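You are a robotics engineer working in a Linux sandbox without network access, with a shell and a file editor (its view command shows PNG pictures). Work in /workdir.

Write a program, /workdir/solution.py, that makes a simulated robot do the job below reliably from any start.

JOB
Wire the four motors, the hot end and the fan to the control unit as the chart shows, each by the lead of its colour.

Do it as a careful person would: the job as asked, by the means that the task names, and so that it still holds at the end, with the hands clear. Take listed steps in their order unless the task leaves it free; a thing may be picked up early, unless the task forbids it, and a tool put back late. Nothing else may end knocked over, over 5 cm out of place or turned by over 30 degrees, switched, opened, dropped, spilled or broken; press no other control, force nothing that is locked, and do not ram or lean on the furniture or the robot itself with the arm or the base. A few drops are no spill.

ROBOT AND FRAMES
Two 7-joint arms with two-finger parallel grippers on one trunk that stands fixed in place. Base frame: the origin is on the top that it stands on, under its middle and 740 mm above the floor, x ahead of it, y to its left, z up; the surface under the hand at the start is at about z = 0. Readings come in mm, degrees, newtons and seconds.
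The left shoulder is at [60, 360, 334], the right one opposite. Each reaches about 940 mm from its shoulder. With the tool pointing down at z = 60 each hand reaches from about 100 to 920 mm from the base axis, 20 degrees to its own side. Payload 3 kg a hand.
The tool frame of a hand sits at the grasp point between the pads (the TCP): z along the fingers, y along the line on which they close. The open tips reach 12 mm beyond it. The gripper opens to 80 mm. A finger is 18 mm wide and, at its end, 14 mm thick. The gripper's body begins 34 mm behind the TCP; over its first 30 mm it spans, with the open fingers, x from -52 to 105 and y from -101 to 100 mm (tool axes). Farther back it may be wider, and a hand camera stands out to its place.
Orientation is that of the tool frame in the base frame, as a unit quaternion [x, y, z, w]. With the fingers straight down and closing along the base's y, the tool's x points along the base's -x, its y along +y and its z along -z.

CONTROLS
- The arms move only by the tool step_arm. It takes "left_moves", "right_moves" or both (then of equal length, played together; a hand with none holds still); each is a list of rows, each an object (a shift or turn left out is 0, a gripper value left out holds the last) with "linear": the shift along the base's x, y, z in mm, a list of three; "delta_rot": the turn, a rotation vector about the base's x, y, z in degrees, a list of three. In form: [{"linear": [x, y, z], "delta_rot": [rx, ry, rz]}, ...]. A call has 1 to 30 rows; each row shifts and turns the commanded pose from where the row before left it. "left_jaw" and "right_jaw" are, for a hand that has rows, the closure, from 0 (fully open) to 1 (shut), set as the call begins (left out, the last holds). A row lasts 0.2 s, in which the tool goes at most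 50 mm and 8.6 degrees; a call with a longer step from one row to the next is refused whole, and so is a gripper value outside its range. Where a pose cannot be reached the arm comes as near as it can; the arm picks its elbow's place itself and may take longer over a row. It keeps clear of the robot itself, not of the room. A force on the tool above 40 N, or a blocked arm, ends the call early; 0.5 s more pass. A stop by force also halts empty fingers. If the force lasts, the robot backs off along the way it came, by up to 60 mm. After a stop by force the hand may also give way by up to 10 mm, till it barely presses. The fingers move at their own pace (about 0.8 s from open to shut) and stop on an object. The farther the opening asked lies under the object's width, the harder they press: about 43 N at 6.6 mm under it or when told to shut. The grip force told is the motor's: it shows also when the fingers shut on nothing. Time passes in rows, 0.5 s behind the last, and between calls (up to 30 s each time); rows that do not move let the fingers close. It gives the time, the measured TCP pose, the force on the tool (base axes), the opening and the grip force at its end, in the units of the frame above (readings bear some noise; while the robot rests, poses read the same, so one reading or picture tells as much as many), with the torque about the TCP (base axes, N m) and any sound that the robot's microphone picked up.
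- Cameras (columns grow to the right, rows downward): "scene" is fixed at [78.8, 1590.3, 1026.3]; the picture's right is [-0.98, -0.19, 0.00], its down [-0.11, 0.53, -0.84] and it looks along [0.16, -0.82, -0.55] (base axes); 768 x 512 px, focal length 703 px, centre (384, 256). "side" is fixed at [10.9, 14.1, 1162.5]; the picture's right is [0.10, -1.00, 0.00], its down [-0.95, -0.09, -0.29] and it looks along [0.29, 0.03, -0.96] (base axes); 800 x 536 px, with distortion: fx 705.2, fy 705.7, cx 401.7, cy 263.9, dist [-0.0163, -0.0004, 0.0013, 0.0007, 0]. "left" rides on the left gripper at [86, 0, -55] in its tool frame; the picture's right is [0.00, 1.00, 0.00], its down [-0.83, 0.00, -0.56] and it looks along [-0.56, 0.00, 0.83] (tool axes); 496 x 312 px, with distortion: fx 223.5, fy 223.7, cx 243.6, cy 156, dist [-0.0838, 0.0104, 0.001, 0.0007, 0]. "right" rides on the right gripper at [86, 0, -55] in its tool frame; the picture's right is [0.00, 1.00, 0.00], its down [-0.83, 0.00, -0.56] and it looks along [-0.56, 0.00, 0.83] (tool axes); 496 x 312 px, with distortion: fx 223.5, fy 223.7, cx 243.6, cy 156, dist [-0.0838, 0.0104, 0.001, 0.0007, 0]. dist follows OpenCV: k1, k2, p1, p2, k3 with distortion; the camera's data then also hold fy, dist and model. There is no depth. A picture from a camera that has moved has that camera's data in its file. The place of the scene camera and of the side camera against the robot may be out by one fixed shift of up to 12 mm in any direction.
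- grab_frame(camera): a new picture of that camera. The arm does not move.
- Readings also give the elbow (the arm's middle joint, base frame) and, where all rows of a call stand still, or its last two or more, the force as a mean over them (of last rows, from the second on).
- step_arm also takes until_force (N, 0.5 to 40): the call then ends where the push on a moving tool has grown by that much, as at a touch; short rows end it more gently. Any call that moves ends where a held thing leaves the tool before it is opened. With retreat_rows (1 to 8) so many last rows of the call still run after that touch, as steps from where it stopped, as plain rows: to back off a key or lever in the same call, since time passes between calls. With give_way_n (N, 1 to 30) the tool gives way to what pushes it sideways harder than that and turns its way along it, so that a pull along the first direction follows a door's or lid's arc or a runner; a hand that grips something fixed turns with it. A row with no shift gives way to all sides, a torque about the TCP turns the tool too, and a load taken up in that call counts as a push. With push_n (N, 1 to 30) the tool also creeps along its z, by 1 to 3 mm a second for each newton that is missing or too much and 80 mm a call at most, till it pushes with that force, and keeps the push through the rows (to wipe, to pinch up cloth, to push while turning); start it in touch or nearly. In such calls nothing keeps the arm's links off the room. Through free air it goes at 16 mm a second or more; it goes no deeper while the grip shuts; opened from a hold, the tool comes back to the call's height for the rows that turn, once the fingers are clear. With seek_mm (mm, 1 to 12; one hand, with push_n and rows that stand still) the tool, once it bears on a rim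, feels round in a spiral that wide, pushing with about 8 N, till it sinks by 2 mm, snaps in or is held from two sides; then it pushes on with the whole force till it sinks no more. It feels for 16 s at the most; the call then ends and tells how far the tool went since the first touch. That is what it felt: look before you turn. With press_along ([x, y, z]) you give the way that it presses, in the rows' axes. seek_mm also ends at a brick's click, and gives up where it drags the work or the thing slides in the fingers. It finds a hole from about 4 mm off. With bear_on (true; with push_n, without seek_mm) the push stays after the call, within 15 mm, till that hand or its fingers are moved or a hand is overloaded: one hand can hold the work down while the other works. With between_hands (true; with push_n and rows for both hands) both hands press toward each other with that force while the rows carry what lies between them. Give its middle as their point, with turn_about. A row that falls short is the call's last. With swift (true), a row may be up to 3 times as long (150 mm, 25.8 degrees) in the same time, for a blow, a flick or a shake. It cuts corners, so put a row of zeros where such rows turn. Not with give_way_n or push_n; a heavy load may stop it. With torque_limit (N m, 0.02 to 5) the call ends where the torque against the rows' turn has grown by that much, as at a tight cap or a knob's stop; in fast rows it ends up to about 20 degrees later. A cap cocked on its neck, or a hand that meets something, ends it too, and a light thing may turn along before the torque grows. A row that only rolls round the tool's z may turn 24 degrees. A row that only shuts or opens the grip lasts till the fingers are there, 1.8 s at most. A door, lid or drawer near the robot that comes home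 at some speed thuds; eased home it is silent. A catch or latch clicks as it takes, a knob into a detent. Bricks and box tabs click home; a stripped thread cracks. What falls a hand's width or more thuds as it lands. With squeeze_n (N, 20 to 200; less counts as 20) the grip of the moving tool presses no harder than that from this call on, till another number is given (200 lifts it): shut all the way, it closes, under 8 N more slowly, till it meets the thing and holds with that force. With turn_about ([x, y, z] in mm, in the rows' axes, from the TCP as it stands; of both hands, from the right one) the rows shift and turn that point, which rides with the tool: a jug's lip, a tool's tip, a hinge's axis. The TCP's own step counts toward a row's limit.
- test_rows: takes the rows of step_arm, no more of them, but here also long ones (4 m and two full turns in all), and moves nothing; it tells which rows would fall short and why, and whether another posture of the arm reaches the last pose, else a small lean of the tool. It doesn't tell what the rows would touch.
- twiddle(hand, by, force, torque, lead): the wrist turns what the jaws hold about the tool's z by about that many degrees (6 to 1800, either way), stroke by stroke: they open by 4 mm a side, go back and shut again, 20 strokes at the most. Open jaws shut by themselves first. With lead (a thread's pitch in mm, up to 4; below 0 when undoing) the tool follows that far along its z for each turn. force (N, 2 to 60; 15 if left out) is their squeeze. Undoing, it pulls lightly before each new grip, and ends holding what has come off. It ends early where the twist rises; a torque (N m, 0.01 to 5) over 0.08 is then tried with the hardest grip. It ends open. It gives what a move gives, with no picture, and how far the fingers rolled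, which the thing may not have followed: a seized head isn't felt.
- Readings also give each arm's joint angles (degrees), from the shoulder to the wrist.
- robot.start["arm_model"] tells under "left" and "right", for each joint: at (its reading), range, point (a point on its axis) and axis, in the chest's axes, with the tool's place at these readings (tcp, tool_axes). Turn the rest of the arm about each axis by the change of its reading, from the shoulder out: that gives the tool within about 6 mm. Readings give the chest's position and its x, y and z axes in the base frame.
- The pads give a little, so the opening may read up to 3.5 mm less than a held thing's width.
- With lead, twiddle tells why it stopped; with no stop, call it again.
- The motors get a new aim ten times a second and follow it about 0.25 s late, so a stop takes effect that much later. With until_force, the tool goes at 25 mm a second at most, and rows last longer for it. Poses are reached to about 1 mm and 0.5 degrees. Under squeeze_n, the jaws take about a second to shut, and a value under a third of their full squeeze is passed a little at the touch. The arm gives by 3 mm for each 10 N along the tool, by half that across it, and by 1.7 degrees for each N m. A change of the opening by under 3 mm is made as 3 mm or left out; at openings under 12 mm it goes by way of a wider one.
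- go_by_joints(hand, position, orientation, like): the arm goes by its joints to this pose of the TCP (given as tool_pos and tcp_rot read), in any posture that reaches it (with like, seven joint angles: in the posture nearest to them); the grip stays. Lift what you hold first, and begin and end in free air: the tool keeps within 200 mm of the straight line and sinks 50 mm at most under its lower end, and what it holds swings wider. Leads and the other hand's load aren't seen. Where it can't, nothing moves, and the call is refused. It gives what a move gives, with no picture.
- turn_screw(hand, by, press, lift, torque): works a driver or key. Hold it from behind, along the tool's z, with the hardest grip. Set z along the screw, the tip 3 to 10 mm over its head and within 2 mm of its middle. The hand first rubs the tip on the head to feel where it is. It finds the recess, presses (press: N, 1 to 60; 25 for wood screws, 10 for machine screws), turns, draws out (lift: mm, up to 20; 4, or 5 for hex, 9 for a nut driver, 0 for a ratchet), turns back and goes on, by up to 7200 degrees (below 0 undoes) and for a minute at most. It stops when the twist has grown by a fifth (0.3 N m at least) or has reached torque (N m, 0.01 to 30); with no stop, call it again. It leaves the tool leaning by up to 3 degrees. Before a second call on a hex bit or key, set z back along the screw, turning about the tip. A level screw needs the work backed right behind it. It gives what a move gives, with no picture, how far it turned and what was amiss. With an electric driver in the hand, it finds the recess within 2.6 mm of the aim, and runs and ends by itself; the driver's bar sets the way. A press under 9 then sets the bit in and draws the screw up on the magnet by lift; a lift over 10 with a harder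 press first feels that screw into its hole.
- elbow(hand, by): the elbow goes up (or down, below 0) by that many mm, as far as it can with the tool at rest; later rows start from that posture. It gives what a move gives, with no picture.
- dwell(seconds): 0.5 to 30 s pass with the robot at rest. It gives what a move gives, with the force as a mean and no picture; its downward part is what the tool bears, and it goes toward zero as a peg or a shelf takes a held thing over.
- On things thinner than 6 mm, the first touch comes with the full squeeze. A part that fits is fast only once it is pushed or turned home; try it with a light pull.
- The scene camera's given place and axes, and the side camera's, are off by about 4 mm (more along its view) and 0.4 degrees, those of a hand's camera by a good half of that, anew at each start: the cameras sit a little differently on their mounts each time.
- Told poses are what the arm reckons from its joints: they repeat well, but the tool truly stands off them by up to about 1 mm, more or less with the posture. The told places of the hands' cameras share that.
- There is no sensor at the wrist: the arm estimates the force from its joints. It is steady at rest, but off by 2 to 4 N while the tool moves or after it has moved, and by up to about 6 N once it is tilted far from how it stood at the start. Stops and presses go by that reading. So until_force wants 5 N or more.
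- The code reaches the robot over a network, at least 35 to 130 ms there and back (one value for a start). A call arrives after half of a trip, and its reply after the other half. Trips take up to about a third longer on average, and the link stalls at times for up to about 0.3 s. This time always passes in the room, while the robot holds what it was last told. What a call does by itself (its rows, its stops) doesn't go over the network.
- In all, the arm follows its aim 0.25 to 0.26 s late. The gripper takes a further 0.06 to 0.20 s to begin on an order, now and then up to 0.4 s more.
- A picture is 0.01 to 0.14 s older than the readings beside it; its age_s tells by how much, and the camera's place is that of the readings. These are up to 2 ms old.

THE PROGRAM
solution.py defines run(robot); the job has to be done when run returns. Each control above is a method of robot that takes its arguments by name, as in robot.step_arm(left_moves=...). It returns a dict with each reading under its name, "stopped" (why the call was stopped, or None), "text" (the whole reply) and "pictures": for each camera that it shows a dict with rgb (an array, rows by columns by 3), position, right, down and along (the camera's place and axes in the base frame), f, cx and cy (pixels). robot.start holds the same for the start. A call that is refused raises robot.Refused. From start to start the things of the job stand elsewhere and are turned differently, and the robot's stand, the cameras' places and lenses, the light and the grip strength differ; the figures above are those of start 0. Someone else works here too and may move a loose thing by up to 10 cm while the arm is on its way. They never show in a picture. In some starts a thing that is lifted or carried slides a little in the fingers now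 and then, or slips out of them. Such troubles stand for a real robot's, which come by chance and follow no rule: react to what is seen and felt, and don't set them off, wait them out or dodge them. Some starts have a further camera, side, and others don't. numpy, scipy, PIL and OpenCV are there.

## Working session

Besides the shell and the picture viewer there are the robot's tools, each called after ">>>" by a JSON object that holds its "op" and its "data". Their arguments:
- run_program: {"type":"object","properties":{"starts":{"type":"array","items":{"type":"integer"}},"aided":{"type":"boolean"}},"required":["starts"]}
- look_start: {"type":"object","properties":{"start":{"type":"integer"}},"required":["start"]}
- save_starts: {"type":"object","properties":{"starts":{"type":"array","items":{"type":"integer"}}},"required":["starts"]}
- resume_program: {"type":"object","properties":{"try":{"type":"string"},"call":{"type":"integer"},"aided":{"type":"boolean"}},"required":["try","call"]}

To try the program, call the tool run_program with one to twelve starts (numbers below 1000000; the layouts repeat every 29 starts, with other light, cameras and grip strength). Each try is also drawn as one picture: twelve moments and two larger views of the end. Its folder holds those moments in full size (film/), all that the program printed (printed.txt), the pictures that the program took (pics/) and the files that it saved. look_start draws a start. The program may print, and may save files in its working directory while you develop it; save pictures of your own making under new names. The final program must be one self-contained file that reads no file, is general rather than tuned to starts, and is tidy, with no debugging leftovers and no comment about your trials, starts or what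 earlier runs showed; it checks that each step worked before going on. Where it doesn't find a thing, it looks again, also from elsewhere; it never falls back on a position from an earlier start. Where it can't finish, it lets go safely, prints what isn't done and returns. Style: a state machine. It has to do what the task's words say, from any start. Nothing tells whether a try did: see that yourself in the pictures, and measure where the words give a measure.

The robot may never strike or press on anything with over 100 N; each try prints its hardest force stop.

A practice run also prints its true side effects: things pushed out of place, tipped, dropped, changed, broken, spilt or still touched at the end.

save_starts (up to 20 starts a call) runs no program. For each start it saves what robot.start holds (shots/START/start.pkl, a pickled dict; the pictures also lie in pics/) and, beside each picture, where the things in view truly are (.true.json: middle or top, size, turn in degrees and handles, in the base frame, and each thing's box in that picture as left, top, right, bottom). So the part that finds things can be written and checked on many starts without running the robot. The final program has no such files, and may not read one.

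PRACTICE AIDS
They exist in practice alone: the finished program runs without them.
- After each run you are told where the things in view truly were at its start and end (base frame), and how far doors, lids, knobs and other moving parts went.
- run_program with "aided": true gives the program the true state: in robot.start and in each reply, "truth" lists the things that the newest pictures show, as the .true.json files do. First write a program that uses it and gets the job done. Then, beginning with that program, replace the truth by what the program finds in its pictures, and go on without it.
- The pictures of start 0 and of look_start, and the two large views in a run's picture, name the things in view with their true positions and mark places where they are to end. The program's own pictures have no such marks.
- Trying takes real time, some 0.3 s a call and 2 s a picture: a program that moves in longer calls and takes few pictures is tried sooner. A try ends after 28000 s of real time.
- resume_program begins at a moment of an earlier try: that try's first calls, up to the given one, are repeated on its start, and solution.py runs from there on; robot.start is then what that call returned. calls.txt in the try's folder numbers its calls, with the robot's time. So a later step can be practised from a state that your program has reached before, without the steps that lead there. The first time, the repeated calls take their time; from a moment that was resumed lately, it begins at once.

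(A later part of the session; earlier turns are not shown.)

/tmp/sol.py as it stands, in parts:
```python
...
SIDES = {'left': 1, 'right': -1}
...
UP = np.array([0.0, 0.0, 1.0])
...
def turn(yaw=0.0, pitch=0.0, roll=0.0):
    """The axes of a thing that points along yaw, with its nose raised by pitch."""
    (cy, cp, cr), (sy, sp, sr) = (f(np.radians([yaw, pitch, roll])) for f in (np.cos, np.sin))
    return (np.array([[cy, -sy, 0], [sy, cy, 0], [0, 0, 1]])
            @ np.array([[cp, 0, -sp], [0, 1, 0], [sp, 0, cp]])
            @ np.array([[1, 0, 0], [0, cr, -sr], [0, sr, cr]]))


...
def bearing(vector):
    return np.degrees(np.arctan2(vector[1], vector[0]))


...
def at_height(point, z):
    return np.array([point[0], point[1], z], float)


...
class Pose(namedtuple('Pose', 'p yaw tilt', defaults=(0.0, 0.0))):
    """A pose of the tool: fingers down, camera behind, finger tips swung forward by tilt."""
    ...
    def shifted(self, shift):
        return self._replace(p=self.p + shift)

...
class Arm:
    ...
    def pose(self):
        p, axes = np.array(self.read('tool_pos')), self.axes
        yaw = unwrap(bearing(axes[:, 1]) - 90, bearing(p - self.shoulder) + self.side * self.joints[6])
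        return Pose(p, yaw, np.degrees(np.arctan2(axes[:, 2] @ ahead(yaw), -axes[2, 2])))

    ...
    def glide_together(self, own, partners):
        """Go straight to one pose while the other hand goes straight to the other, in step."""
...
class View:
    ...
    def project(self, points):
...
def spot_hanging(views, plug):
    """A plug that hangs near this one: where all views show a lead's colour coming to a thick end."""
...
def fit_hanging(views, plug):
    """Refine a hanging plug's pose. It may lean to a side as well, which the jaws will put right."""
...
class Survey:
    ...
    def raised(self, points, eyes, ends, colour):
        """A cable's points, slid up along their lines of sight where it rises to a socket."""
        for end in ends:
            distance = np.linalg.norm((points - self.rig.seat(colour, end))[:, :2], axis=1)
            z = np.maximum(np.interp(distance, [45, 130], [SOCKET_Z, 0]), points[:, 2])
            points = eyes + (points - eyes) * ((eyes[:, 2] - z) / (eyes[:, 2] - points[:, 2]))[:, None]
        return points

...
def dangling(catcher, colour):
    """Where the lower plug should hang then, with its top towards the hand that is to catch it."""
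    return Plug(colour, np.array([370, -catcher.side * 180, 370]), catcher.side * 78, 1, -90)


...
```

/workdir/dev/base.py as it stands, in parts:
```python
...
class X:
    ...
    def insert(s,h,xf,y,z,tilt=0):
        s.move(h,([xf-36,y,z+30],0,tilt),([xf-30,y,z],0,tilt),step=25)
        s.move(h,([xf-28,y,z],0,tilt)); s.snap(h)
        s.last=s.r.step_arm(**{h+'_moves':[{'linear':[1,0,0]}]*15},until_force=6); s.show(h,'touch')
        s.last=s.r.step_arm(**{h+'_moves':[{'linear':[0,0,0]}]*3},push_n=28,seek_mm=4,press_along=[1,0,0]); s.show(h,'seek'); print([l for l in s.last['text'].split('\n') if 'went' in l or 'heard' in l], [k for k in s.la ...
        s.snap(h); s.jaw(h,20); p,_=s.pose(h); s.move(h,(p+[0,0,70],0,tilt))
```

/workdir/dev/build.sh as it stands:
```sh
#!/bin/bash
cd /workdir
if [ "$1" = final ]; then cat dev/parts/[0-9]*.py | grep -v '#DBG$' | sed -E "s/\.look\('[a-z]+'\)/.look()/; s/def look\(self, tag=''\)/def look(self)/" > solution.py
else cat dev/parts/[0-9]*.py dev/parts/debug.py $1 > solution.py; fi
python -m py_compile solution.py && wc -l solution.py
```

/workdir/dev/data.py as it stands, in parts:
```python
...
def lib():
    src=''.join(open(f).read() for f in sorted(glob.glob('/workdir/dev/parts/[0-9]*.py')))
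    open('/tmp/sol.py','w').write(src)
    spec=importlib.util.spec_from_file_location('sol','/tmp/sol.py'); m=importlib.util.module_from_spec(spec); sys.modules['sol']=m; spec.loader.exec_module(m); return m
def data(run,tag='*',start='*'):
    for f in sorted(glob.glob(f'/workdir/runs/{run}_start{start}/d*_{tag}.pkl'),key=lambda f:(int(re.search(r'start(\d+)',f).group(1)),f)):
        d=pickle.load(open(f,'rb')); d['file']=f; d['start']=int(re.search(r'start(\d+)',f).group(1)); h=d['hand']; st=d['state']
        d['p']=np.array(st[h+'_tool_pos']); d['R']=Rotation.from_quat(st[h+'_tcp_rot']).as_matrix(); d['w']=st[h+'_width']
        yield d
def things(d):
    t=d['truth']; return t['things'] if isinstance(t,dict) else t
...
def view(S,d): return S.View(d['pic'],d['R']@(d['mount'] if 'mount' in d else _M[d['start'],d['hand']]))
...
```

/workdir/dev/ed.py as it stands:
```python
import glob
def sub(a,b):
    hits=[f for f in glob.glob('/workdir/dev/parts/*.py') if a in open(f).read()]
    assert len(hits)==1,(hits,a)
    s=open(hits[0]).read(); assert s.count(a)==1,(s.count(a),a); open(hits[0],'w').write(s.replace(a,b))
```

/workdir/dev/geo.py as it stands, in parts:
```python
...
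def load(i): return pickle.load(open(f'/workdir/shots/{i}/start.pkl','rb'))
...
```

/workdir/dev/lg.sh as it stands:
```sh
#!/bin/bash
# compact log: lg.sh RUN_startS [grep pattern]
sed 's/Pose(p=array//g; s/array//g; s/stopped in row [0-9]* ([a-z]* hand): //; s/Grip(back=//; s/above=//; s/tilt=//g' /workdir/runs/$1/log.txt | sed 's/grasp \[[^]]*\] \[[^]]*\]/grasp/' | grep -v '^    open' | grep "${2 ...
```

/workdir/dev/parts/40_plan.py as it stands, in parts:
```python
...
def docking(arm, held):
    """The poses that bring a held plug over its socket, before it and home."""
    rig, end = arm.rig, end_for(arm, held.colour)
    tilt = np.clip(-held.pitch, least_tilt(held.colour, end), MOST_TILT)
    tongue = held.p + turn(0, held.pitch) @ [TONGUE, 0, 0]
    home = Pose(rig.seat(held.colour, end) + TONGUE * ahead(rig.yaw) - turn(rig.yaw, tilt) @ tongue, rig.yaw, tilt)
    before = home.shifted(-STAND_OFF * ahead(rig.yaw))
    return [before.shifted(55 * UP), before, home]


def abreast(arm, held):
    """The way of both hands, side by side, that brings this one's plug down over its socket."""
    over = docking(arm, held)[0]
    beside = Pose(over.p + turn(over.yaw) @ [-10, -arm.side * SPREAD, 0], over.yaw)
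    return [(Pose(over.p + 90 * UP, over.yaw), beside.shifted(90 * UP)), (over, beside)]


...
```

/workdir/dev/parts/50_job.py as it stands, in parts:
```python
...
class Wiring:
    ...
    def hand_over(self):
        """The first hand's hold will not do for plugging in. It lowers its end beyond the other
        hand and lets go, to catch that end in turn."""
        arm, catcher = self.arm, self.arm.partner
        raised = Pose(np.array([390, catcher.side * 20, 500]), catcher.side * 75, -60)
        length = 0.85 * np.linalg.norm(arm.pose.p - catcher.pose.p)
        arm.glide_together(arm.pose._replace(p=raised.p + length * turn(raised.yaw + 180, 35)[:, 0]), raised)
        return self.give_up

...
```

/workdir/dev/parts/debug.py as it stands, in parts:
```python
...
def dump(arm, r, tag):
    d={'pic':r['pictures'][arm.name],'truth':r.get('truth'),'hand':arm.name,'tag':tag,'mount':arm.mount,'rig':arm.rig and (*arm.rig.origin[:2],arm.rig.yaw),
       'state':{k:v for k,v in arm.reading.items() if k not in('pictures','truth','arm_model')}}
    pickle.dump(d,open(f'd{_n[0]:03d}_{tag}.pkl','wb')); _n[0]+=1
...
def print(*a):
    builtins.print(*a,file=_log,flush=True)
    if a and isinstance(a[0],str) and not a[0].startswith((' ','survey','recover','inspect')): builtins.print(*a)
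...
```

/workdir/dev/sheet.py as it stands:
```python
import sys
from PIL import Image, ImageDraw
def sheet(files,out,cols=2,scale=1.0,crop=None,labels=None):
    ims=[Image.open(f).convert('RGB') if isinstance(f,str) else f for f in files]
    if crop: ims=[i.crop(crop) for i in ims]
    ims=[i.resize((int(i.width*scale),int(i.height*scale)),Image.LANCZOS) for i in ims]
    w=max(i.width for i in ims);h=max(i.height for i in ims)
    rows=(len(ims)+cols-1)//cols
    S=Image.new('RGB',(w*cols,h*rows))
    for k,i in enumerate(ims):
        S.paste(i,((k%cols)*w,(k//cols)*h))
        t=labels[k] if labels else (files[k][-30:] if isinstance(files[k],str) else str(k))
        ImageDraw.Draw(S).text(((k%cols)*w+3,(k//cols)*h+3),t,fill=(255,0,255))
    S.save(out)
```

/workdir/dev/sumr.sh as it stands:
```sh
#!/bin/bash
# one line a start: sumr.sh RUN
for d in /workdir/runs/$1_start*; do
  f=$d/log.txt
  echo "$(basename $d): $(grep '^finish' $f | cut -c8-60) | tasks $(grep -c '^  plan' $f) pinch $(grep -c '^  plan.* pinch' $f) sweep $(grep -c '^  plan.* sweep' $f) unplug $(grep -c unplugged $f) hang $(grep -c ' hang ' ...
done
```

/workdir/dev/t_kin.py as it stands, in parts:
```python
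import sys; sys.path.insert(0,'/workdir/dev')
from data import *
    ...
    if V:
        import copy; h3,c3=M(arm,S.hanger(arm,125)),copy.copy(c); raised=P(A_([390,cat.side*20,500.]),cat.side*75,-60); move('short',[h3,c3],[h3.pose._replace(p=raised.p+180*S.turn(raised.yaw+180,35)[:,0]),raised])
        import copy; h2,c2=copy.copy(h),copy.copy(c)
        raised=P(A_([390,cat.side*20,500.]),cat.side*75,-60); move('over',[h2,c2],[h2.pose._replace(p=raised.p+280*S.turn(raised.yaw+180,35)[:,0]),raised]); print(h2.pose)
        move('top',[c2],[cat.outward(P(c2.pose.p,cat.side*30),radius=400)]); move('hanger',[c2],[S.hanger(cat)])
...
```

```bash
cd /workdir && cat > /tmp/e.py <<'EOF'
import sys; sys.path.insert(0,'/workdir/dev')
from ed import sub
sub("    return [before.shifted(55 * UP), before, home]","    return [Pose(before.p + 55 * UP, rig.yaw), before, home]")
sub("[(Pose(over.p + 90 * UP, over.yaw), beside.shifted(90 * UP)), (over, beside)]","[(over.shifted(90 * UP), beside.shifted(90 * UP)), (over, beside)]")
sub("arm.glide_together(arm.pose._replace(p=raised.p + length * turn(raised.yaw + 180, 35)[:, 0]), raised)","arm.glide_together(Pose(raised.p + length * turn(raised.yaw + 180, 35)[:, 0], 0.8 * arm.pose.yaw), raised)")
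EOF
python /tmp/e.py && sed -i 's/h3.pose._replace(p=raised.p+180\*S.turn(raised.yaw+180,35)\[:,0\])/P(raised.p+180*S.turn(raised.yaw+180,35)[:,0],0.8*h3.pose.yaw)/; s/h2.pose._replace(p=raised.p+280\*S.turn(raised.yaw+180,35)\[:,0\])/P(raised.p+280*S.turn(raised.yaw+180,35)[:,0],0.8*h2.pose.yaw)/' dev/t_kin.py && dev/build.sh && python dev/t_kin.py | cut -c1-200 | grep -v "view\|unit"
```

```text
1594 solution.py
90 right red
  near gap 256 apart 469 limit 30  [40, -1, 1, 135, 112, 69, 41]
  catch gap 233 apart 348 limit 39  [43, 3, 4, 130, 115, 66, 41]
  short gap 43 apart 213 limit 10  [27, -28, 8, 106, 4, 102, 107] [31, -26, -3, 134, 63, 69, 81]
  over gap 141 apart 331 limit 10  [25, -32, 3, 100, 2, 112, 100] [31, -26, -3, 134, 63, 69, 81]
Pose(p=array([ 330.64, -201.55,  660.6 ]), yaw=-72.0, tilt=0.0)
  top gap 1000000000 apart 0 limit 36  [34, -16, 10, 111, 3, 85, 74]
  hanger gap 1000000000 apart 0 limit 10  [18, -25, 1, 88, 1, 118, 109]
  carry1 gap 99 apart 329 limit 10  [28, -32, -1, 119, 0, 93, 87] [31, -21, 2, 129, 27, 75, 79]
  carry2 90 right red gap 47 apart 280 limit 16  [26, -14, -8, 158, -3, 36, 21] [42, 4, 3, 137, 0, 39, 45]
  carry3 90 right red gap 49 apart 250 limit 15  [18, 3, 0, 159, 0, 19, 18] [42, 16, 2, 138, -1, 26, 45]
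  home 90 right red gap 48 apart 256 limit 15  [18, 14, 0, 157, 0, 9, 18]
  home 90 right red gap 48 apart 258 limit 17  [17, 16, 0, 153, 0, 11, 17]
```

>>> {"op": "run_program", "data": {"starts": [511,572,634,339], "aided": true}}

```text
start 511: the program ran to its end; ended at 633 s after 381 calls; force stops 0; side effects: none; picture: runs/071_start511/film.png
truly, at the start (base frame, mm): red lead middle [204.0, 192.0, 3.0]; red plug middle [195.0, 9.0, 6.0], turned 177.0 degrees; red plug middle [213.0, 375.0, 6.0], turned -3.0 degrees; green lead middle [358.0, 258.0, 3.0]; green plug middle [318.0, 80.0, 6.0], turned 167.0 degrees; green plug middle [398.0, 437.0, 6.0], turned -13.0 degrees; blue lead middle [433.0, 306.0, 3.0]; blue plug middle [420.0, 124.0, 6.0], turned 176.0 degrees; blue plug middle [445.0, 489.0, 6.0], turned -4.0 degrees; yellow lead middle [298.0, -247.0, 3.0]; yellow plug middle [313.0, -430.0, 6.0], turned -175.0 degrees; yellow plug middle [283.0, -65.0, 6.0], turned 5.0 degrees; orange lead middle [429.0, -274.0, 3.0]; orange plug middle [434.0, -457.0, 6.0], turned -178.0 degrees; orange plug middle [423.0, -91.0, 6.0], turned 2.0 degrees; purple lead middle [325.0, -136.0, 3.0]
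truly, at the end (base frame, mm): red lead middle [358.0, 150.0, 18.0]; red plug middle [454.0, 120.0, 36.0], turned -90.0 degrees; red plug middle [454.0, 190.0, 35.0], turned -90.0 degrees; green lead middle [387.0, 221.0, 22.0]; green plug middle [454.0, 350.0, 36.0], turned -89.0 degrees; green plug middle [454.0, 88.0, 36.0], turned -89.0 degrees; blue lead middle [374.0, 162.0, 17.0]; blue plug middle [454.0, 56.0, 36.0], turned -88.0 degrees; blue plug middle [454.0, 270.0, 36.0], turned -90.0 degrees; yellow lead middle [374.0, -84.0, 18.0]; yellow plug middle [454.0, 24.0, 36.0], turned -90.0 degrees; yellow plug middle [454.0, -190.0, 36.0], turned -91.0 degrees; orange lead middle [393.0, -135.0, 15.0]; orange plug middle [454.0, -270.0, 36.0], turned -90.0 degrees; orange plug middle [454.0, -7.0, 36.0], turned -92.0 degrees; purple lead middle [361.0, -89.0, 17.0]
finish t 627.5 real 860 d 94 seated 12
All six leads are wired.

start 572: the program ran to its end; ended at 610 s after 376 calls; force stops 0; side effects: none; picture: runs/071_start572/film.png
truly, at the start (base frame, mm): red lead middle [227.0, 281.0, 3.0]; red plug middle [222.0, 98.0, 6.0], turned 178.0 degrees; red plug middle [232.0, 464.0, 6.0], turned -2.0 degrees; green lead middle [431.0, 224.0, 3.0]; green plug middle [450.0, 42.0, 6.0], turned -174.0 degrees; green plug middle [413.0, 406.0, 6.0], turned 6.0 degrees; blue lead middle [324.0, 262.0, 3.0]; blue plug middle [323.0, 79.0, 6.0], turned 180.0 degrees; blue plug middle [325.0, 445.0, 6.0], turned 0.0 degrees; yellow lead middle [231.0, -97.0, 3.0]; yellow plug middle [181.0, -273.0, 6.0], turned 164.0 degrees; yellow plug middle [282.0, 79.0, 6.0], turned -16.0 degrees; orange lead middle [388.0, -301.0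, 4.0]; orange plug middle [349.0, -479.0, 6.0], turned 174.0 degrees; orange plug middle [435.0, -125.0, 6.0], turned -11.0 degrees; purple lead middle [380.0, -247.0, 3.0]
truly, at the end (base frame, mm): red lead middle [359.0, 152.0, 18.0]; red plug middle [454.0, 190.0, 36.0], turned -91.0 degrees; red plug middle [454.0, 120.0, 36.0], turned -90.0 degrees; green lead middle [386.0, 220.0, 19.0]; green plug middle [454.0, 88.0, 35.0], turned -91.0 degrees; green plug middle [453.0, 349.0, 36.0], turned -87.0 degrees; blue lead middle [373.0, 164.0, 17.0]; blue plug middle [454.0, 270.0, 36.0], turned -90.0 degrees; blue plug middle [454.0, 56.0, 36.0], turned -91.0 degrees; yellow lead middle [373.0, -83.0, 19.0]; yellow plug middle [454.0, 24.0, 36.0], turned -90.0 degrees; yellow plug middle [454.0, -190.0, 36.0], turned -90.0 degrees; orange lead middle [394.0, -138.0, 28.0]; orange plug middle [454.0, -270.0, 37.0], turned 89.0 degrees; orange plug middle [454.0, -7.0, 36.0], turned 87.0 degrees; purple lead middle [359.0, -82.0, 16.0]
Setback: the hand does not fit at the orange lead
finish t 604.8 real 832 d 94 seated 12
All six leads are wired.

start 634: the program ran to its end; ended at 947 s after 526 calls; force stops 0; side effects: none; picture: runs/071_start634/film.png
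truly, at the start (base frame, mm): red lead middle [213.0, 229.0, 3.0]; red plug middle [261.0, 52.0, 6.0], turned -165.0 degrees; red plug middle [164.0, 405.0, 6.0], turned 15.0 degrees; green lead middle [397.0, 282.0, 5.0]; green plug middle [394.0, 100.0, 6.0], turned -177.0 degrees; green plug middle [406.0, 464.0, 8.0], turned -2.0 degrees; blue lead middle [414.0, 349.0, 4.0]; blue plug middle [435.0, 168.0, 6.0], turned -174.0 degrees; blue plug middle [395.0, 530.0, 6.0], turned 6.0 degrees; yellow lead middle [353.0, -126.0, 4.0]; yellow plug middle [410.0, -299.0, 6.0], turned -159.0 degrees; yellow plug middle [304.0, 50.0, 6.0], turned 16.0 degrees; orange lead middle [390.0, -139.0, 3.0]; orange plug middle [335.0, -315.0, 6.0], turned 164.0 degrees; orange plug middle [445.0, 36.0, 6.0], turned -17.0 degrees; purple lead middle [412.0, -210.0, 4.0]
truly, at the end (base frame, mm): red lead middle [369.0, 122.0, 22.0]; red plug middle [454.0, 190.0, 36.0], turned 91.0 degrees; red plug middle [454.0, 120.0, 36.0], turned -90.0 degrees; green lead middle [386.0, 222.0, 20.0]; green plug middle [454.0, 89.0, 36.0], turned -93.0 degrees; green plug middle [454.0, 350.0, 36.0], turned -88.0 degrees; blue lead middle [371.0, 160.0, 27.0]; blue plug middle [454.0, 56.0, 37.0], turned -90.0 degrees; blue plug middle [453.0, 269.0, 37.0], turned -88.0 degrees; yellow lead middle [372.0, -85.0, 18.0]; yellow plug middle [454.0, 23.0, 36.0], turned -87.0 degrees; yellow plug middle [454.0, -189.0, 36.0], turned -92.0 degrees; orange lead middle [386.0, -136.0, 23.0]; orange plug middle [454.0, -9.0, 36.0], turned -88.0 degrees; orange plug middle [453.0, -269.0, 37.0], turned -93.0 degrees; purple lead middle [360.0, -88.0, 18.0]
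Setback: the green plug did not go into the unit
Setback: the purple lead is caught, or has slipped
finish t 941.1 real 1335 d 125 seated 12
All six leads are wired.

start 339: the program ran to its end; ended at 721 s after 420 calls; force stops 0; side effects: none; picture: runs/071_start339/film.png
truly, at the start (base frame, mm): red lead middle [302.0, 361.0, 3.0]; red plug middle [234.0, 191.0, 6.0], turned 158.0 degrees; red plug middle [369.0, 531.0, 6.0], turned -22.0 degrees; green lead middle [371.0, 225.0, 3.0]; green plug middle [396.0, 46.0, 6.0], turned -177.0 degrees; green plug middle [302.0, 391.0, 6.0], turned 31.0 degrees; blue lead middle [351.0, 237.0, 4.0]; blue plug middle [316.0, 59.0, 6.0], turned 171.0 degrees; blue plug middle [365.0, 418.0, 6.0], turned 5.0 degrees; yellow lead middle [223.0, -228.0, 3.0]; yellow plug middle [239.0, -410.0, 6.0], turned -175.0 degrees; yellow plug middle [208.0, -46.0, 6.0], turned 5.0 degrees; orange lead middle [289.0, -220.0, 3.0]; orange plug middle [279.0, -403.0, 6.0], turned 177.0 degrees; orange plug middle [299.0, -37.0, 6.0], turned -3.0 degrees; purple lead middle [440.0, -210.0, 3.0]
truly, at the end (base frame, mm): red lead middle [358.0, 151.0, 18.0]; red plug middle [454.0, 120.0, 36.0], turned -90.0 degrees; red plug middle [454.0, 190.0, 36.0], turned -91.0 degrees; green lead middle [385.0, 221.0, 21.0]; green plug middle [454.0, 89.0, 36.0], turned -92.0 degrees; green plug middle [454.0, 350.0, 35.0], turned -88.0 degrees; blue lead middle [374.0, 164.0, 16.0]; blue plug middle [454.0, 57.0, 36.0], turned -92.0 degrees; blue plug middle [454.0, 270.0, 36.0], turned -90.0 degrees; yellow lead middle [373.0, -85.0, 19.0]; yellow plug middle [454.0, 24.0, 35.0], turned -90.0 degrees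; yellow plug middle [454.0, -190.0, 36.0], turned -90.0 degrees; orange lead middle [387.0, -137.0, 17.0]; orange plug middle [454.0, -9.0, 36.0], turned -88.0 degrees; orange plug middle [453.0, -269.0, 36.0], turned -94.0 degrees; purple lead middle [362.0, -81.0, 14.0]
Setback: the purple plug has slipped in the fingers
finish t 715.5 real 987 d 105 seated 12
All six leads are wired.
```

```bash
cd /workdir && dev/sumr.sh 071; dev/lg.sh 071_start634 . 170 | grep -v "options\|seated [a-z]\|carried" | sed -n '5,150p'
```

```text
071_start339: t 715.5 real 987 d 105 seated 12 | tasks 7 pinch 1 sweep 1 unplug 0 hang 8 turn 2 seek 6 press 0 fb 0 setbacks 1 | All six leads are wired.
071_start511: t 627.5 real 860 d 94 seated 12 | tasks 6 pinch 1 sweep 0 unplug 0 hang 7 turn 0 seek 6 press 1 fb 0 setbacks 0 | All six leads are wired.
071_start572: t 604.8 real 832 d 94 seated 12 | tasks 7 pinch 1 sweep 0 unplug 0 hang 7 turn 1 seek 4 press 0 fb 0 setbacks 1 | All six leads are wired.
071_start634: t 941.1 real 1335 d 125 seated 12 | tasks 8 pinch 1 sweep 0 unplug 1 hang 8 turn 4 seek 12 press 1 fb 0 setbacks 2 | All six leads are wired.
survey t 33.4 real 23 d 8 seated 0
  plan left green pick 271 (([408., 464.]), 80) 2, 11.5, 0, opening=26) 700 90
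  plug [405.7 462.6   6.6] [86.  1.  6.] 0.54
    grasp [405.3 460.5  19. ] 86.0 0.7 F [-0.7, 0.3, 2.7] w 14.7  
    hang [ -6. -27.  14.  87.   7. 118. 101.] [370.6 250.3 699.7] 90.0 0.1 F [-1.1, -0.8, -0.9] w 14.7  
  sight [-0.8 -8.6 -8.3] [ -1. -15.  -1.] 0.62 [ 31.  -8.  -2. 145. 101.  79.  43.]
  near [-0.9  0.6 -0.2] [ -2. -15.  -5.] 0.62
    caught [369.3 161.9 362.8] -80.9 -104.5 F [1.2, -0.7, 0.2] w 15.2  
  held right [ 4.5  0.1 -8.7] [0.5 0.1 0.8] [-0.8 12.8] 0.6 15.2
  held left [  1.2  -0.  -13.4] [-0.7 -0.  -1. ] [-0.   1.7] 0.63 14.7
  held left [  2.    0.1 -12.5] [0.8 0.2 0.9] [0.9 1.7] 0.67 14.7
    push [-0.7  0.1 -0.4] [450.8 350.6  48.6] 0.0 -0.6 F [-18.3, -0.9, 3.1] w 14.7  snap
  held right [ 4.1 -0.7 -9.3] [-0.3 -0.7 -0.6] [-0.1 12.7] 0.68 15.2
    push [-6.1 -0.5 -1.5] [444.7  87.3  40.8] 0.2 -0.7 F [-25.6, -7.0, 8.7] w 15.2  
    seek [-5.3 -1.6 -1.6] [0.5, -1.2, 0.2] [445.5  86.2  40.7] 1.9 -0.5 F [-10.0, -5.8, 9.0] w 15.2  
  held right [ 4.3 -0.5 -8.9] [0.2 0.2 0.4] [ 0.2 10.4] 0.67 15.2
    push [-8.   0.5  0.5] [442.4  88.   45.6] 0.2 -0.5 F [-0.2, -1.1, 3.4] w 15.2 the force on the t 
    seek [-3.  -0.7 -2.8] [4.9, -1.4, -3.2] [447.4  86.8  42.3] 0.7 -2.8 F [0.0, 0.6, 1.3] w 15.2 it sank and bears a 
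  held right [  3.3  -0.2 -10.1] [-1.   0.3 -1.2] [ 0.  10.7] 0.67 15.2
    push [-7.4 -0.4  0.1] [444.   86.9  41.3] 0.0 -0.5 F [-3.8, -1.5, 3.2] w 15.2 the force on the t 
    seek [-5.4 -0.4  1.1] [1.9, -0.5, 1.1] [446.   86.9  42.3] 0.6 -2.3 F [-1.3, -1.8, 3.9] w 15.2 it sank and bears a 
Setback: the green plug did not go into the unit
recover t 145.9 real 192 d 21 seated 1
survey t 149.1 real 196 d 21 seated 1
  plan left green unplug -840 (([453., 351.]), 0) 8, 10.3, 0.0, opening=21) 700 90
    unplugged [421.1 351.5  47.4] 0.3 -0.1 F [0.7, -0.4, 0.6] w 15.2  pop
    hang [-11. -27.  17.  87.   9. 119.  99.] [370.6 250.8 699.5] 90.1 -0.3 F [0.4, -1.0, -1.4] w 15.2  
  sight [ 3.4 -2.7 -5.2] [ 6. -4. 12.] 0.62 [ 30.  -8.  -2. 145. 102.  79.  43.]
  near [-1.   0.2 -0.1] [-4. -8.  9.] 0.61
    caught [375.  167.4 367.4] -75.6 -98.3 F [0.0, 1.0, 1.1] w 15.2  
  held right [ 4.7 -0.1 -8.6] [ 0.7 -0.1  0.9] [-1.1  6.8] 0.63 15.2
  held left [  6.9   0.1 -11.9] [-1.1  0.1 -1.6] [-0.2  0.2] 0.71 15.2
  held left [  7.    0.1 -11.5] [ 0.1 -0.1  0.4] [0.1 0.2] 0.69 15.2
    push [-1.3 -0.1 -0.2] [445.1 350.5  48.2] 0.3 -0.5 F [-22.1, -1.5, 4.9] w 15.2  snap
  held right [ 4.8 -0.2 -8.7] [ 0.1 -0.1 -0.1] [-0.  9.] 0.66 15.2
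    push [-6.8  0.  -0.9] [443.   87.3  42. ] -0.1 -0.5 F [-1.2, 0.3, 1.0] w 15.2 the force on the t 
    seek [-6.1  0.3  0.2] [0.6, 0.4, 1.0] [443.7  87.6  43.1] -2.2 -1.2 F [-5.7, -6.2, -5.2] w 15.2  
  held right [ 4.5  0.1 -8.8] [-0.4  0.2 -0.1] [1.2 9. ] 0.65 15.2
    push [-9.4  1.1 -1.4] [440.8  88.1  44.1] -0.0 -0.3 F [-2.3, -1.4, 2.0] w 15.2 the force on the t 
    seek [-0.9  0.3 -0.5] [8.4, -0.3, 0.4] [449.3  87.3  45. ] 0.2 -3.6 F [-0.8, 1.0, 2.5] w 15.2 it sank and bears a snap
survey t 262.0 real 363 d 32 seated 2
  plan left red pinch 371 (([250., 100.]), -83) 0, 10.5, 0, opening=16) 650 90
    pinched [2.1 0.3 0. ] [252.2 100.3  13.3] -82.8 -0.1 F [0.4, -0.5, 1.4] w 2.6  
    hang [  6. -31.   8. 100.   4. 111. 104.] [369.5 251.  650.6] 90.0 -0.1 F [0.7, -2.3, -2.0] w 2.6  
  sight [  2.8  15.  -29.2] [ 8. -2. -1.] 0.57 [ 30.  -9.  -2. 145. 102.  78.  42.]
  near [-0.  -2.1  0.7] [ 5. -3. -3.] 0.52
    caught [377.  183.7 345.1] -64.2 -93.1 F [1.1, -1.5, 1.7] w 10.1  
    turned 90 [428.  182.7 679.1] 0.6 -0.1 F [-0.2, 0.5, -0.5] w 2.6  
  sight [-1.   3.6 -0.9] [-5. -6. -5.] 0.65 [ 27.  -9.   1. 145. 102.  79.  42.]
  near [ 1.3 -3.1  0.5] [-10.  -2.  -2.] 0.65
    caught [370.2 170.6 372.2] -92.4 -92.3 F [2.3, 0.8, 1.4] w 15.2  
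  held right [ 3.7  0.1 -9.5] [-0.3  0.1 -0. ] [-1.   1.2] 0.64 15.2
    hang [ 17. -26.   1.  88.   1. 118. 109.] [ 369.3 -251.7  700.4] -90.2 -0.1 F [0.2, 0.7, 2.3] w 15.2  
  sight [ 21.9 -55.3 -13. ] [  1.  -5. -11.] 0.67 [ 30.  -8.  -2. 145. 102.  79.  42.]
  near [-0.5  0.7 -0. ] [ -6.  -3. -10.] 0.46
    caught [ 394.3 -225.9  359.9] 73.6 -93.2 F [2.0, 3.4, 3.3] w 0.0  
    turned 40 [ 364.3 -206.5  713.1] -50.1 -0.2 F [0.4, -0.4, 1.7] w 15.2  
  sight [-29.4  -1.2  -0.5] [-6.  1. -8.] 0.65 [ 27.  -9.   1. 145. 102.  79.  43.]
  near [0.6 5.6 1.4] [-10.   3.  -5.] 0.53
    caught [ 345.5 -167.1  374.8] 61.3 -87.4 F [3.4, 1.9, 3.8] w 10.1  
    turned 90 [ 400.4 -157.   712. ] 39.8 0.0 F [1.9, -1.3, 1.9] w 15.2  
  sight [-6.   0.2  0.7] [-6.  6.  3.] 0.67 [ 32.  -9.  -3. 145. 102.  78.  42.]
  near [0.3 0.2 0.1] [-1.  6.  4.] 0.6
    caught [ 367.6 -171.4  375.8] 71.6 -83.9 F [2.8, 2.6, 4.1] w 17.8  
    turned 40 [ 383.  -139.7  711.3] 79.9 0.2 F [0.0, -0.8, 2.9] w 15.2  
  sight [ 0.5 -2.4 -0.5] [-1.  2.  8.] 0.72 [ 30.  -9.  -1. 145. 102.  79.  42.]
  near [0.6 2.2 0.7] [-1.  3.  7.] 0.72
    caught [ 374.  -171.2  373.9] 76.0 -87.5 F [1.5, 2.6, 2.8] w 15.2  
  held left [  3.6   0.1 -10.1] [-0.4  0.1 -0.6] [-0.2  0.1] 0.73 15.2
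  held right [ 4.3 -0.2 -8.4] [ 0.6 -0.3  1.2] [-0.2  3. ] 0.7 15.2
  held left [ 3.7 -0.1 -9.6] [ 0.2 -0.2  0.5] [-0.2  1.2] 0.69 15.2
    push [-0.4 -0.4 -0.8] [449.8 190.4  45.4] -0.0 -0.6 F [-18.9, -1.8, 1.6] w 15.2  snap
  held right [  3.   -0.7 -10.7] [-1.4 -0.5 -2.3] [ 0.4 -0.3] 0.71 15.2
    push [-5.1 -0.6 -0.9] [446.4 119.2  46.7] 0.5 0.3 F [11.5, 4.5, -5.3] w 15.2 the force on the t 
    seek [-2.8 -0.1 -0.1] [2.0, 0.4, 0.5] [448.7 119.7  47.5] -0.3 -1.7 F [0.1, -0.5, 1.1] w 15.2 it sank and bears a snap
survey t 448.5 real 639 d 58 seated 4
  plan right yellow pick 353 (([304.,  49.]), 110) 2, 10.3, 0, opening=26) 700 -90
  plug [305.2  48.    5.1] [107.   0.   0.] 0.6
    grasp [305.   46.3  16.2] 106.7 0.3 F [-0.2, 0.1, 4.4] w 15.2  
    hang [ 13. -25.   4.  87.   2. 118. 107.] [ 370.2 -250.2  700.8] -90.0 0.4 F [-1.2, -0.3, 0.3] w 15.2  
  sight [-1.3  9.9 -6.3] [ 6. -8.  4.] 0.69 [ 30.  -8.  -2. 145. 102.  79.  42.]
  near [0.4 0.1 0.1] [ 3. -6.  2.] 0.7
    caught [ 369.4 -160.4  366.1] 87.2 -96.4 F [3.0, 2.5, 2.5] w 15.2  
  held left [ 3.8  0.  -9.5] [-0.2  0.  -0. ] [1.  2.2] 0.7 15.2
  held right [  1.6  -0.1 -11.3] [ 0.1 -0.1 -0.2] [-0.3 -1. ] 0.59 15.2
  held right [  1.9  -0.2 -10.8] [ 0.3 -0.1  0.5] [-0.1 -0.7] 0.73 15.2
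    push [-1.4  0.1 -0.2] [ 450.9 -190.6   47.6] 0.1 0.1 F [-16.1, -3.7, 5.6] w 15.2  snap
  held left [ 4.1 -0.1 -8.7] [ 0.3 -0.2  0.8] [0.4 5.6] 0.66 15.2
    push [-7.2 -0.5 -0.8] [443.2  24.3  43.1] -0.3 -0.5 F [-2.0, -0.5, 0.9] w 15.2 the force on the to 
    seek [ 0.8 -0.4 -1.8] [8.0, -0.3, -0.9] [451.2  24.4  42.1] -0.0 -2.4 F [-2.4, -1.3, 2.0] w 15.2 it sank and bears ag snap
survey t 521.3 real 741 d 69 seated 6
  plan left orange pick 275 (([ 332., -316.]), -110) 8, 10.3, 15, opening=26) 700 90
  plug [ 336.7 -314.8    4.1] [-106.    0.   -1.] 0.7
    grasp [ 338.8 -307.2   14.8] -105.5 15.4 F [0.2, -0.2, 1.1] w 15.2  
    hang [ 36. -26.  -9.  88.  -5. 118. 115.] [369.4 249.9 699. ] 90.2 0.2 F [-1.4, -1.9, -1.8] w 15.2  
  sight [-3.6  2.1 -0.6] [-11. -13.  -5.] 0.66 [ 32. -13.  -1. 144.  95.  69.  49.]
  near [ 0.9 -2.1 -0.3] [-4. -7. -2.] 0.65
    caught [366.7 170.1 376.5] -92.8 -87.3 F [0.9, -0.6, 2.7] w 15.2  
  held right [ 7.6  0.1 -8.3] [1.4 0.1 2.4] [-0.1 -5.6] 0.6 15.2
  held left [  4.5   0.2 -12.9] [-0.3  0.2 -0.5] [ -0.7 -13.6] 0.7 15.2
  held right [ 7.3 -0.4 -8.3] [-0.3 -0.5 -0. ] [-0.9 -5.2] 0.71 15.4
    push [-6.5 -0.2 -0.1] [ 439.  -270.7   41.4] 0.1 11.5 F [0.4, 1.5, 2.7] w 15.2 the force on the t 
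    seek [ 0.6 -0.5 -1.5] [7.1, 0.0, -1.5] [ 446.1 -271.    40. ] -0.2 9.0 F [1.6, -1.0, 0.4] w 15.2 it sank and bears a 
  held right [ 7.2 -0.4 -8.3] [-0.2 -0.   0. ] [-0.4 -3.7] 0.69 15.2
    push [-6.  -0.8 -0.7] [ 439.7 -271.3   42.8] 0.2 11.5 F [-1.2, 0.2, 2.0] w 15.2 the force on the t 
    seek [ 2.4 -0.7 -2.2] [8.2, -0.3, -1.7] [ 448.1 -271.2   41.3] 0.4 7.8 F [3.0, 0.5, 0.9] w 15.2 it sank and bears a snap
  held left [  5.    0.2 -12.6] [ 0.5 -0.   0.3] [ -0.5 -13.6] 0.67 15.2
    push [-1.9 -0.2 -0.7] [444.8  -7.7  47.4] 0.1 13.2 F [-23.4, 3.8, 3.1] w 15.2  
    seek [-1.3  1.  -0.8] [0.5, 1.3, -0.2] [445.4  -6.5  47.3] -2.6 13.4 F [-2.6, -1.5, -1.5] w 15.2 it sank and bears ag 
  held left [  4.9  -0.1 -12.9] [-0.1 -0.3 -0.3] [ -1.6 -16.4] 0.59 15.2
    push [-8.1  0.1 -0.5] [438.   -7.1  50. ] -0.1 16.3 F [-1.8, -1.2, 0.8] w 15.2 the force on the to 
    seek [-1.6 -0.4 -2.4] [6.5, -0.6, -2.4] [444.5  -7.6  48.1] -0.1 13.6 F [-2.8, -0.4, 0.1] w 15.2 it sank and bears ag 
  held left [  5.1   0.1 -12.9] [0.2 0.3 0. ] [ -0.1 -16.5] 0.63 15.2
    push [ 0.5 -0.3 -0.1] [446.4  -7.8  45.4] 0.2 16.2 F [-16.3, 2.8, 1.5] w 15.2  snap
survey t 653.8 real 964 d 83 seated 8
  plan right purple pick 103 (([ 459., -390.]), -70) 8, 10.3, 15, opening=26) 700 -90
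  plug [ 460.1 -389.2    4.8] [-66.  -0.   0.] 0.65
    grasp [ 457.  -381.9   15.2] -66.6 15.0 F [1.2, 0.2, 3.6] w 15.2  
Setback: the purple lead is caught, or has slipped
recover t 689.0 real 1010 d 87 seated 8
survey t 692.3 real 1012 d 87 seated 8
  plan right purple pick 111 (([319., -58.]), 100) 9, 11.5, 9, opening=26) 700 -90
  plug [319.9 -57.7   4.6] [100.  -0.   0.] 0.51
    grasp [322.  -65.3  16.5] 100.0 8.4 F [1.2, -0.9, 5.3] w 15.2  
    hang [-61. -42.  35.  85.  29. 128.  75.] [ 369.8 -250.6  700. ] -90.1 -0.2 F [-0.3, -0.4, 0.1] w 15.2  
  sight [-1.2 -3.8 -4.5] [  7. -16.   4.] 0.65 [ 30.  -9.  -2. 145. 102.  78.  43.]
  near [ 1.   2.2 -0.5] [ 4. -8.  1.] 0.66
    caught [ 370.7 -171.5  368.5] 89.2 -97.9 F [3.5, 3.2, 3.4] w 15.4  
  held left [ 5.3  0.3 -7. ] [1.3 0.3 2.5] [0.4 3.1] 0.68 15.4
  held right [  5.6   0.  -13.4] [-0.5  0.  -0.4] [-0.7 -8.7] 0.56 15.2
  held right [  5.9   0.2 -12.9] [0.3 0.2 0.5] [ 0.1 -7.7] 0.66 15.2
    push [-0.6  0.1 -0.6] [ 445.4 -111.    46.4] -0.0 11.5 F [-18.3, 0.9, 3.8] w 15.2  snap
  held left [ 5.7  0.3 -6.2] [0.4 0.  0.8] [0.  4.9] 0.68 15.4
    push [-7.3 -0.5 -0.5] [441.6 -40.1  41.2] -0.1 0.1 F [0.1, -0.6, -0.8] w 15.4 the force on the to 
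    seek [ 1.4 -0.2 -1.3] [8.2, 0.2, -1.1] [450.3 -39.8  40.4] -0.0 -1.6 F [-3.1, -0.9, 0.6] w 15.4 it sank and bears ag snap
survey t 784.8 real 1145 d 98 seated 10
  plan right blue pick 143 (([280.,  80.]), -170) 2, 10.3, 0, opening=26) 700 -90
  plug [282.   79.8   5. ] [-160.    0.   -0.] 0.67
    grasp [283.6  80.   14.7] 199.7 0.0 F [0.8, -0.8, 0.4] w 15.2  
    hang [ 31. -26.  -7.  87.  -3. 118. 113.] [ 369.  -251.3  700.9] -89.6 0.0 F [1.9, 0.8, 0.5] w 15.2  
  sight [ -6.4 -10.6  -8.1] [-0. -4.  4.] 0.68 [ 30.  -8.  -2. 145. 102.  79.  42.]
  near [1.3 3.3 1. ] [13. -2.  0.] 0.67
    caught [ 364.7 -176.9  365.9] 90.9 -92.6 F [3.2, 1.8, 4.9] w 15.2  
  held left [  3.7   0.3 -10.1] [-0.3  0.3 -0.6] [ 0.  -1.2] 0.73 15.2
  held right [  1.6  -0.1 -10. ] [ 0.1 -0.1 -0.3] [-0.3 -0.8] 0.59 15.2
  held left [ 4.1  0.1 -9.2] [ 0.4 -0.2  0.9] [-0.4 -0.8] 0.7 15.2
```

```bash
cd /workdir && cat dev/data.py; python - <<'EOF'
import pickle,glob
for f in sorted(glob.glob('/workdir/runs/071_start634/d01[0-4]*.pkl')):
    d=pickle.load(open(f,'rb')); print(f[-16:],d['hand'],[t for t in (d['truth'] or []) if 'green plug' in str(t.get('name'))][:2])
EOF
```

```text
import pickle,glob,sys,re,numpy as np,importlib.util
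from scipy.spatial.transform import Rotation
sys.path.insert(0,'/workdir/dev')
from sheet import *
np.set_printoptions(precision=2,suppress=True,linewidth=200)
def lib():
    src=''.join(open(f).read() for f in sorted(glob.glob('/workdir/dev/parts/[0-9]*.py')))
    open('/tmp/sol.py','w').write(src)
    spec=importlib.util.spec_from_file_location('sol','/tmp/sol.py'); m=importlib.util.module_from_spec(spec); sys.modules['sol']=m; spec.loader.exec_module(m); return m
def data(run,tag='*',start='*'):
    for f in sorted(glob.glob(f'/workdir/runs/{run}_start{start}/d*_{tag}.pkl'),key=lambda f:(int(re.search(r'start(\d+)',f).group(1)),f)):
        d=pickle.load(open(f,'rb')); d['file']=f; d['start']=int(re.search(r'start(\d+)',f).group(1)); h=d['hand']; st=d['state']
        d['p']=np.array(st[h+'_tool_pos']); d['R']=Rotation.from_quat(st[h+'_tcp_rot']).as_matrix(); d['w']=st[h+'_width']
        yield d
def things(d):
    t=d['truth']; return t['things'] if isinstance(t,dict) else t
_M={}
def mounts(S,run='011'):
    import collections,os
    R=collections.defaultdict(list)
    for d in data(run):
        if d['tag'] in('first','survey'): R[d['start'],d['hand']].append((S.View(d['pic']),d['p'],d['R']))
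    for k,v in R.items(): _M[k]=S.fit_mount(v)
    return _M
def view(S,d): return S.View(d['pic'],d['R']@(d['mount'] if 'mount' in d else _M[d['start'],d['hand']]))
def cam(d):
    c=dict(d['pic']); c['position']=np.array(c['position'])+d['R']@_M[d['start'],d['hand']]; return c
34/d010_high.pkl left [{'name': 'green plug', 'centre': [394.0, 100.0, 6.0], 'size': [16.0, 11.0, 40.0], 'yaw': -177.0, 'tilt': 90, 'foot_top_z': [0.0, 11.0]}, {'name': 'green plug', 'centre': [406.0, 464.0, 8.0], 'size': [16.0, 11.0, 40.0], 'yaw': -2.0, 'tilt': 91, 'foot_top_z': [0.0, 16.0]}]
634/d011_low.pkl left [{'name': 'green plug', 'centre': [394.0, 100.0, 6.0], 'size': [16.0, 11.0, 40.0], 'yaw': -177.0, 'tilt': 90, 'foot_top_z': [0.0, 11.0]}, {'name': 'green plug', 'centre': [406.0, 464.0, 8.0], 'size': [16.0, 11.0, 40.0], 'yaw': -2.0, 'tilt': 91, 'foot_top_z': [0.0, 16.0]}]
4/d012_sight.pkl right [{'name': 'green plug', 'centre': [368.0, 169.0, 361.0], 'size': [16.0, 11.0, 40.0], 'yaw': 179.0, 'tilt': 1, 'foot_top_z': [341.0, 381.0]}, {'name': 'green plug', 'centre': [371.0, 253.0, 687.0], 'size': [16.0, 11.0, 40.0], 'yaw': 0.0, 'tilt': 91, 'foot_top_z': [681.0, 693.0]}]
4/d013_sight.pkl right [{'name': 'green plug', 'centre': [368.0, 169.0, 361.0], 'size': [16.0, 11.0, 40.0], 'yaw': 179.0, 'tilt': 1, 'foot_top_z': [340.0, 381.0]}, {'name': 'green plug', 'centre': [371.0, 253.0, 687.0], 'size': [16.0, 11.0, 40.0], 'yaw': 0.0, 'tilt': 91, 'foot_top_z': [681.0, 693.0]}]
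34/d014_near.pkl right [{'name': 'green plug', 'centre': [369.0, 170.0, 360.0], 'size': [16.0, 11.0, 40.0], 'yaw': 179.0, 'tilt': 1, 'foot_top_z': [340.0, 381.0]}, {'name': 'green plug', 'centre': [371.0, 254.0, 687.0], 'size': [16.0, 11.0, 40.0], 'yaw': 0.0, 'tilt': 91, 'foot_top_z': [681.0, 693.0]}]
```

```bash
cd /workdir && cat > dev/t_hang.py <<'EOF'
import sys; sys.path.insert(0,'/workdir/dev')
from data import *
import os
S=lib()
def cases(runs):
    out=[]
    for run in runs:
        prev=[]
        for d in data(run):
            if d['tag']=='sight': prev.append(d)
            if d['tag']=='near' and len(prev)>=2:
                c=[t for t in things(d) or [] if t['name'].endswith('plug') and 200<t['centre'][2]<520 and np.linalg.norm(np.array(t['centre'])-d['p'])<90]
                if c: out.append((prev[-2:]+[d],c[0]))
    return out
class A: pass
if __name__=='__main__':
    runs=sys.argv[1].split(',')
    f='/tmp/hang_'+sys.argv[1]+'.pkl'
    if not os.path.exists(f): pickle.dump(cases(runs),open(f,'wb'))
    C=pickle.load(open(f,'rb'))
    from multiprocessing import Pool
    def one(c):
        ds,t=c; a=A(); a.side=S.SIDES[ds[0]['hand']]; col=t['name'].split()[0]
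        u=S.dangling(a,col); u=u._replace(p=S.at_height(u.p,ds[0]['p'][2]-4)); vs=[view(S,d) for d in ds]
        p1=S.fit_hanging(vs[:2],S.spot_hanging(vs[:2],u)); p=S.fit_hanging(vs,p1)
        ax=S.turn(p.yaw,p.pitch)@S.turn(p.roll); tilt=np.degrees(np.arccos(-ax[2,0])); dy=(S.bearing(ax[:,1])-t['yaw']+90)%180-90
        e=(p.p-t['centre'])@S.turn(u.yaw); tw=(t['yaw']-u.yaw-90+90)%180-90
        return f"{ds[2]['file'][14:35]} {col[:3]} tilt {t['tilt']:3d} twist {tw:4.0f} | err {e.round(1)} lean {p.pitch+90:4.0f} {p.roll:4.0f} ={tilt:3.0f} dyaw {dy:4.0f} m {p1.match:.2f} {p.match:.2f}",np.r_[t['tilt'],tw,e,tilt-t['tilt'],dy,p.pitch+90,p.roll]
    R=Pool(8).map(one,C)
    if len(sys.argv)>2:
        for r in R: print(r[0])
    X=np.array([r[1] for r in R])
    for name,m in(('straight flat',(X[:,0]<12)&(abs(X[:,1])<30)),('straight twisted',(X[:,0]<12)&(abs(X[:,1])>=30)),('leaning',X[:,0]>=12)):
        if m.any(): print(name,m.sum(),'mean',X[m,2:].mean(0).round(1),'sd',X[m,2:].std(0).round(1))
EOF
nproc; python dev/t_hang.py 071 v
```

```text
2
071_start339/d016_nea blu tilt   1 twist  -13 | err [-0.8 -0.1 -0.2] lean   -3   -1 =  3 dyaw    3 m 0.66 0.67
071_start339/d027_nea gre tilt   1 twist   13 | err [2.3 0.5 1.1] lean   -6    1 =  6 dyaw   -2 m 0.66 0.67
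071_start339/d038_nea red tilt   2 twist  -14 | err [ 0.3 -0.3 -0.1] lean   -4    1 =  4 dyaw    5 m 0.67 0.66
071_start339/d049_nea ora tilt   2 twist   13 | err [-4.4 -0.  -1.2] lean   -8    1 =  8 dyaw   -3 m 0.70 0.69
071_start339/d092_nea yel tilt   2 twist   13 | err [1.  0.2 0.5] lean   -6    2 =  6 dyaw   -3 m 0.72 0.70
071_start511/d013_nea ora tilt   2 twist   11 | err [-3.2 -1.5 -0.5] lean   -3   -0 =  3 dyaw   -1 m 0.72 0.65
071_start511/d017_nea ora tilt  10 twist  -15 | err [0.3 1.1 1.1] lean  -11    1 = 11 dyaw    2 m 0.70 0.69
071_start511/d028_nea yel tilt   2 twist   12 | err [-2.6 -1.6  0.5] lean   -4    2 =  4 dyaw   -3 m 0.71 0.69
071_start511/d050_nea blu tilt   1 twist  -13 | err [-1.  -0.1 -0.1] lean   -1   -2 =  2 dyaw    5 m 0.67 0.66
071_start511/d061_nea gre tilt   1 twist  -13 | err [1.1 0.8 1.1] lean   -1    1 =  1 dyaw    3 m 0.62 0.64
071_start511/d072_nea red tilt   1 twist   13 | err [-1.4 -1.8  1.3] lean   -8    2 =  8 dyaw   -2 m 0.71 0.71
071_start572/d014_nea gre tilt   1 twist  -12 | err [-2.9 -1.   0.5] lean  -13   -4 = 14 dyaw    8 m 0.63 0.61
071_start572/d026_nea blu tilt   2 twist  -14 | err [-4.4 -0.1  0.6] lean  -13   -3 = 14 dyaw    7 m 0.65 0.64
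071_start572/d038_nea red tilt   1 twist  -13 | err [-0.1 -0.1  0.7] lean   -1    0 =  1 dyaw    3 m 0.67 0.66
071_start572/d052_nea ora tilt   2 twist  -68 | err [ 2.4 -2.5 -0.7] lean    1   -7 =  7 dyaw  -86 m 0.64 0.61
071_start572/d055_nea ora tilt   2 twist   22 | err [-0.6 -1.7 -0.3] lean    1    2 =  2 dyaw   -5 m 0.72 0.73
071_start572/d059_nea ora tilt   9 twist  -13 | err [-0.8  0.1  0.9] lean   -1    5 =  5 dyaw    5 m 0.67 0.67
071_start572/d070_nea yel tilt   2 twist   13 | err [-1.2 -1.8  0. ] lean   -5    1 =  5 dyaw   -3 m 0.71 0.70
071_start634/d014_nea gre tilt   1 twist  -13 | err [-2.1 -0.3  1.5] lean  -15   -5 = 15 dyaw   11 m 0.62 0.62
071_start634/d026_nea gre tilt  14 twist   -9 | err [-0.3  0.5  0.7] lean   -8    9 = 12 dyaw   10 m 0.62 0.61
071_start634/d037_nea red tilt   2 twist   73 | err [-0.9 -0.1 -0.5] lean   -3   -2 =  4 dyaw  -59 m 0.57 0.52
071_start634/d040_nea red tilt   2 twist  -17 | err [-1.1  1.4 -0.4] lean   -2   -3 =  4 dyaw    5 m 0.64 0.65
071_start634/d044_nea red tilt  10 twist    8 | err [ -7.2 -18.2  -1.1] lean   -3  -10 = 10 dyaw  -13 m 0.67 0.46
071_start634/d047_nea red tilt   8 twist   48 | err [-2.5 -0.7 -0.1] lean    3   -5 =  6 dyaw  -65 m 0.65 0.53
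071_start634/d050_nea red tilt   8 twist  -43 | err [0.4 0.7 0.9] lean    6    4 =  8 dyaw   37 m 0.67 0.60
071_start634/d053_nea red tilt   8 twist   -2 | err [-1.2 -0.3  0.1] lean    3    7 =  8 dyaw    0 m 0.72 0.72
071_start634/d064_nea yel tilt   1 twist   13 | err [-3.1  0.2 -0.2] lean   -6    2 =  7 dyaw   -4 m 0.69 0.70
071_start634/d075_nea ora tilt   2 twist  -18 | err [-2.6  1.8 -1.2] lean   -2   -2 =  3 dyaw    3 m 0.66 0.65
071_start634/d104_nea blu tilt   3 twist   17 | err [-2.2 -0.4 -0.1] lean   -2    0 =  2 dyaw   -4 m 0.68 0.67
straight flat 24 mean [-1.6 -1.   0.2  3.2  0.8 -4.7 -0.1] sd [2.  3.7 0.8 4.4 5.2 4.5 3.3]
straight twisted 4 mean [ -0.1  -0.6  -0.1   1.3 -43.4   1.8  -2.7] sd [ 1.8  1.2  0.6  2.7 47.6  3.5  4.3]
leaning 1 mean [-0.3  0.5  0.7 -1.8 10.  -8.2  9. ] sd [0. 0. 0. 0. 0. 0. 0.]
```

```bash
cd /workdir && cat > /tmp/v.py <<'EOF'
import sys; sys.path.insert(0,'/workdir/dev')
from data import *
from PIL import Image
S=lib()
C=pickle.load(open('/tmp/hang_071.pkl','rb'))
sel=[C[i] for i in (0,3,9,14,16,17,18,19,20,22)]
rows=[]
for ds,t in sel:
    row=[]
    for d in ds:
        v=view(S,d); u=v.project(np.array(t['centre'],float)); r=int(30*v.focus[0]/np.linalg.norm(v.origin-t['centre']))
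        im=Image.fromarray(d['pic']['rgb']).crop((int(u[0])-r,int(u[1])-r,int(u[0])+r,int(u[1])+r)).resize((200,200),Image.BICUBIC); row.append(np.array(im))
    rows.append(np.hstack(row)); print(ds[2]['file'][14:35],t['name'],t['tilt'],t['yaw'])
Image.fromarray(np.hstack([np.vstack(rows[:5]),np.vstack(rows[5:])])).save('/workdir/view/a.png')
EOF
python /tmp/v.py
```

```text
071_start339/d016_nea blue plug 1 179.0
071_start339/d049_nea orange plug 2 1.0
071_start511/d061_nea green plug 1 179.0
071_start572/d052_nea orange plug 2 100.0
071_start572/d059_nea orange plug 9 -1.0
071_start572/d070_nea yellow plug 2 1.0
071_start634/d014_nea green plug 1 179.0
071_start634/d026_nea green plug 14 -177.0
071_start634/d037_nea red plug 2 -95.0
071_start634/d044_nea red plug 10 -4.0
```

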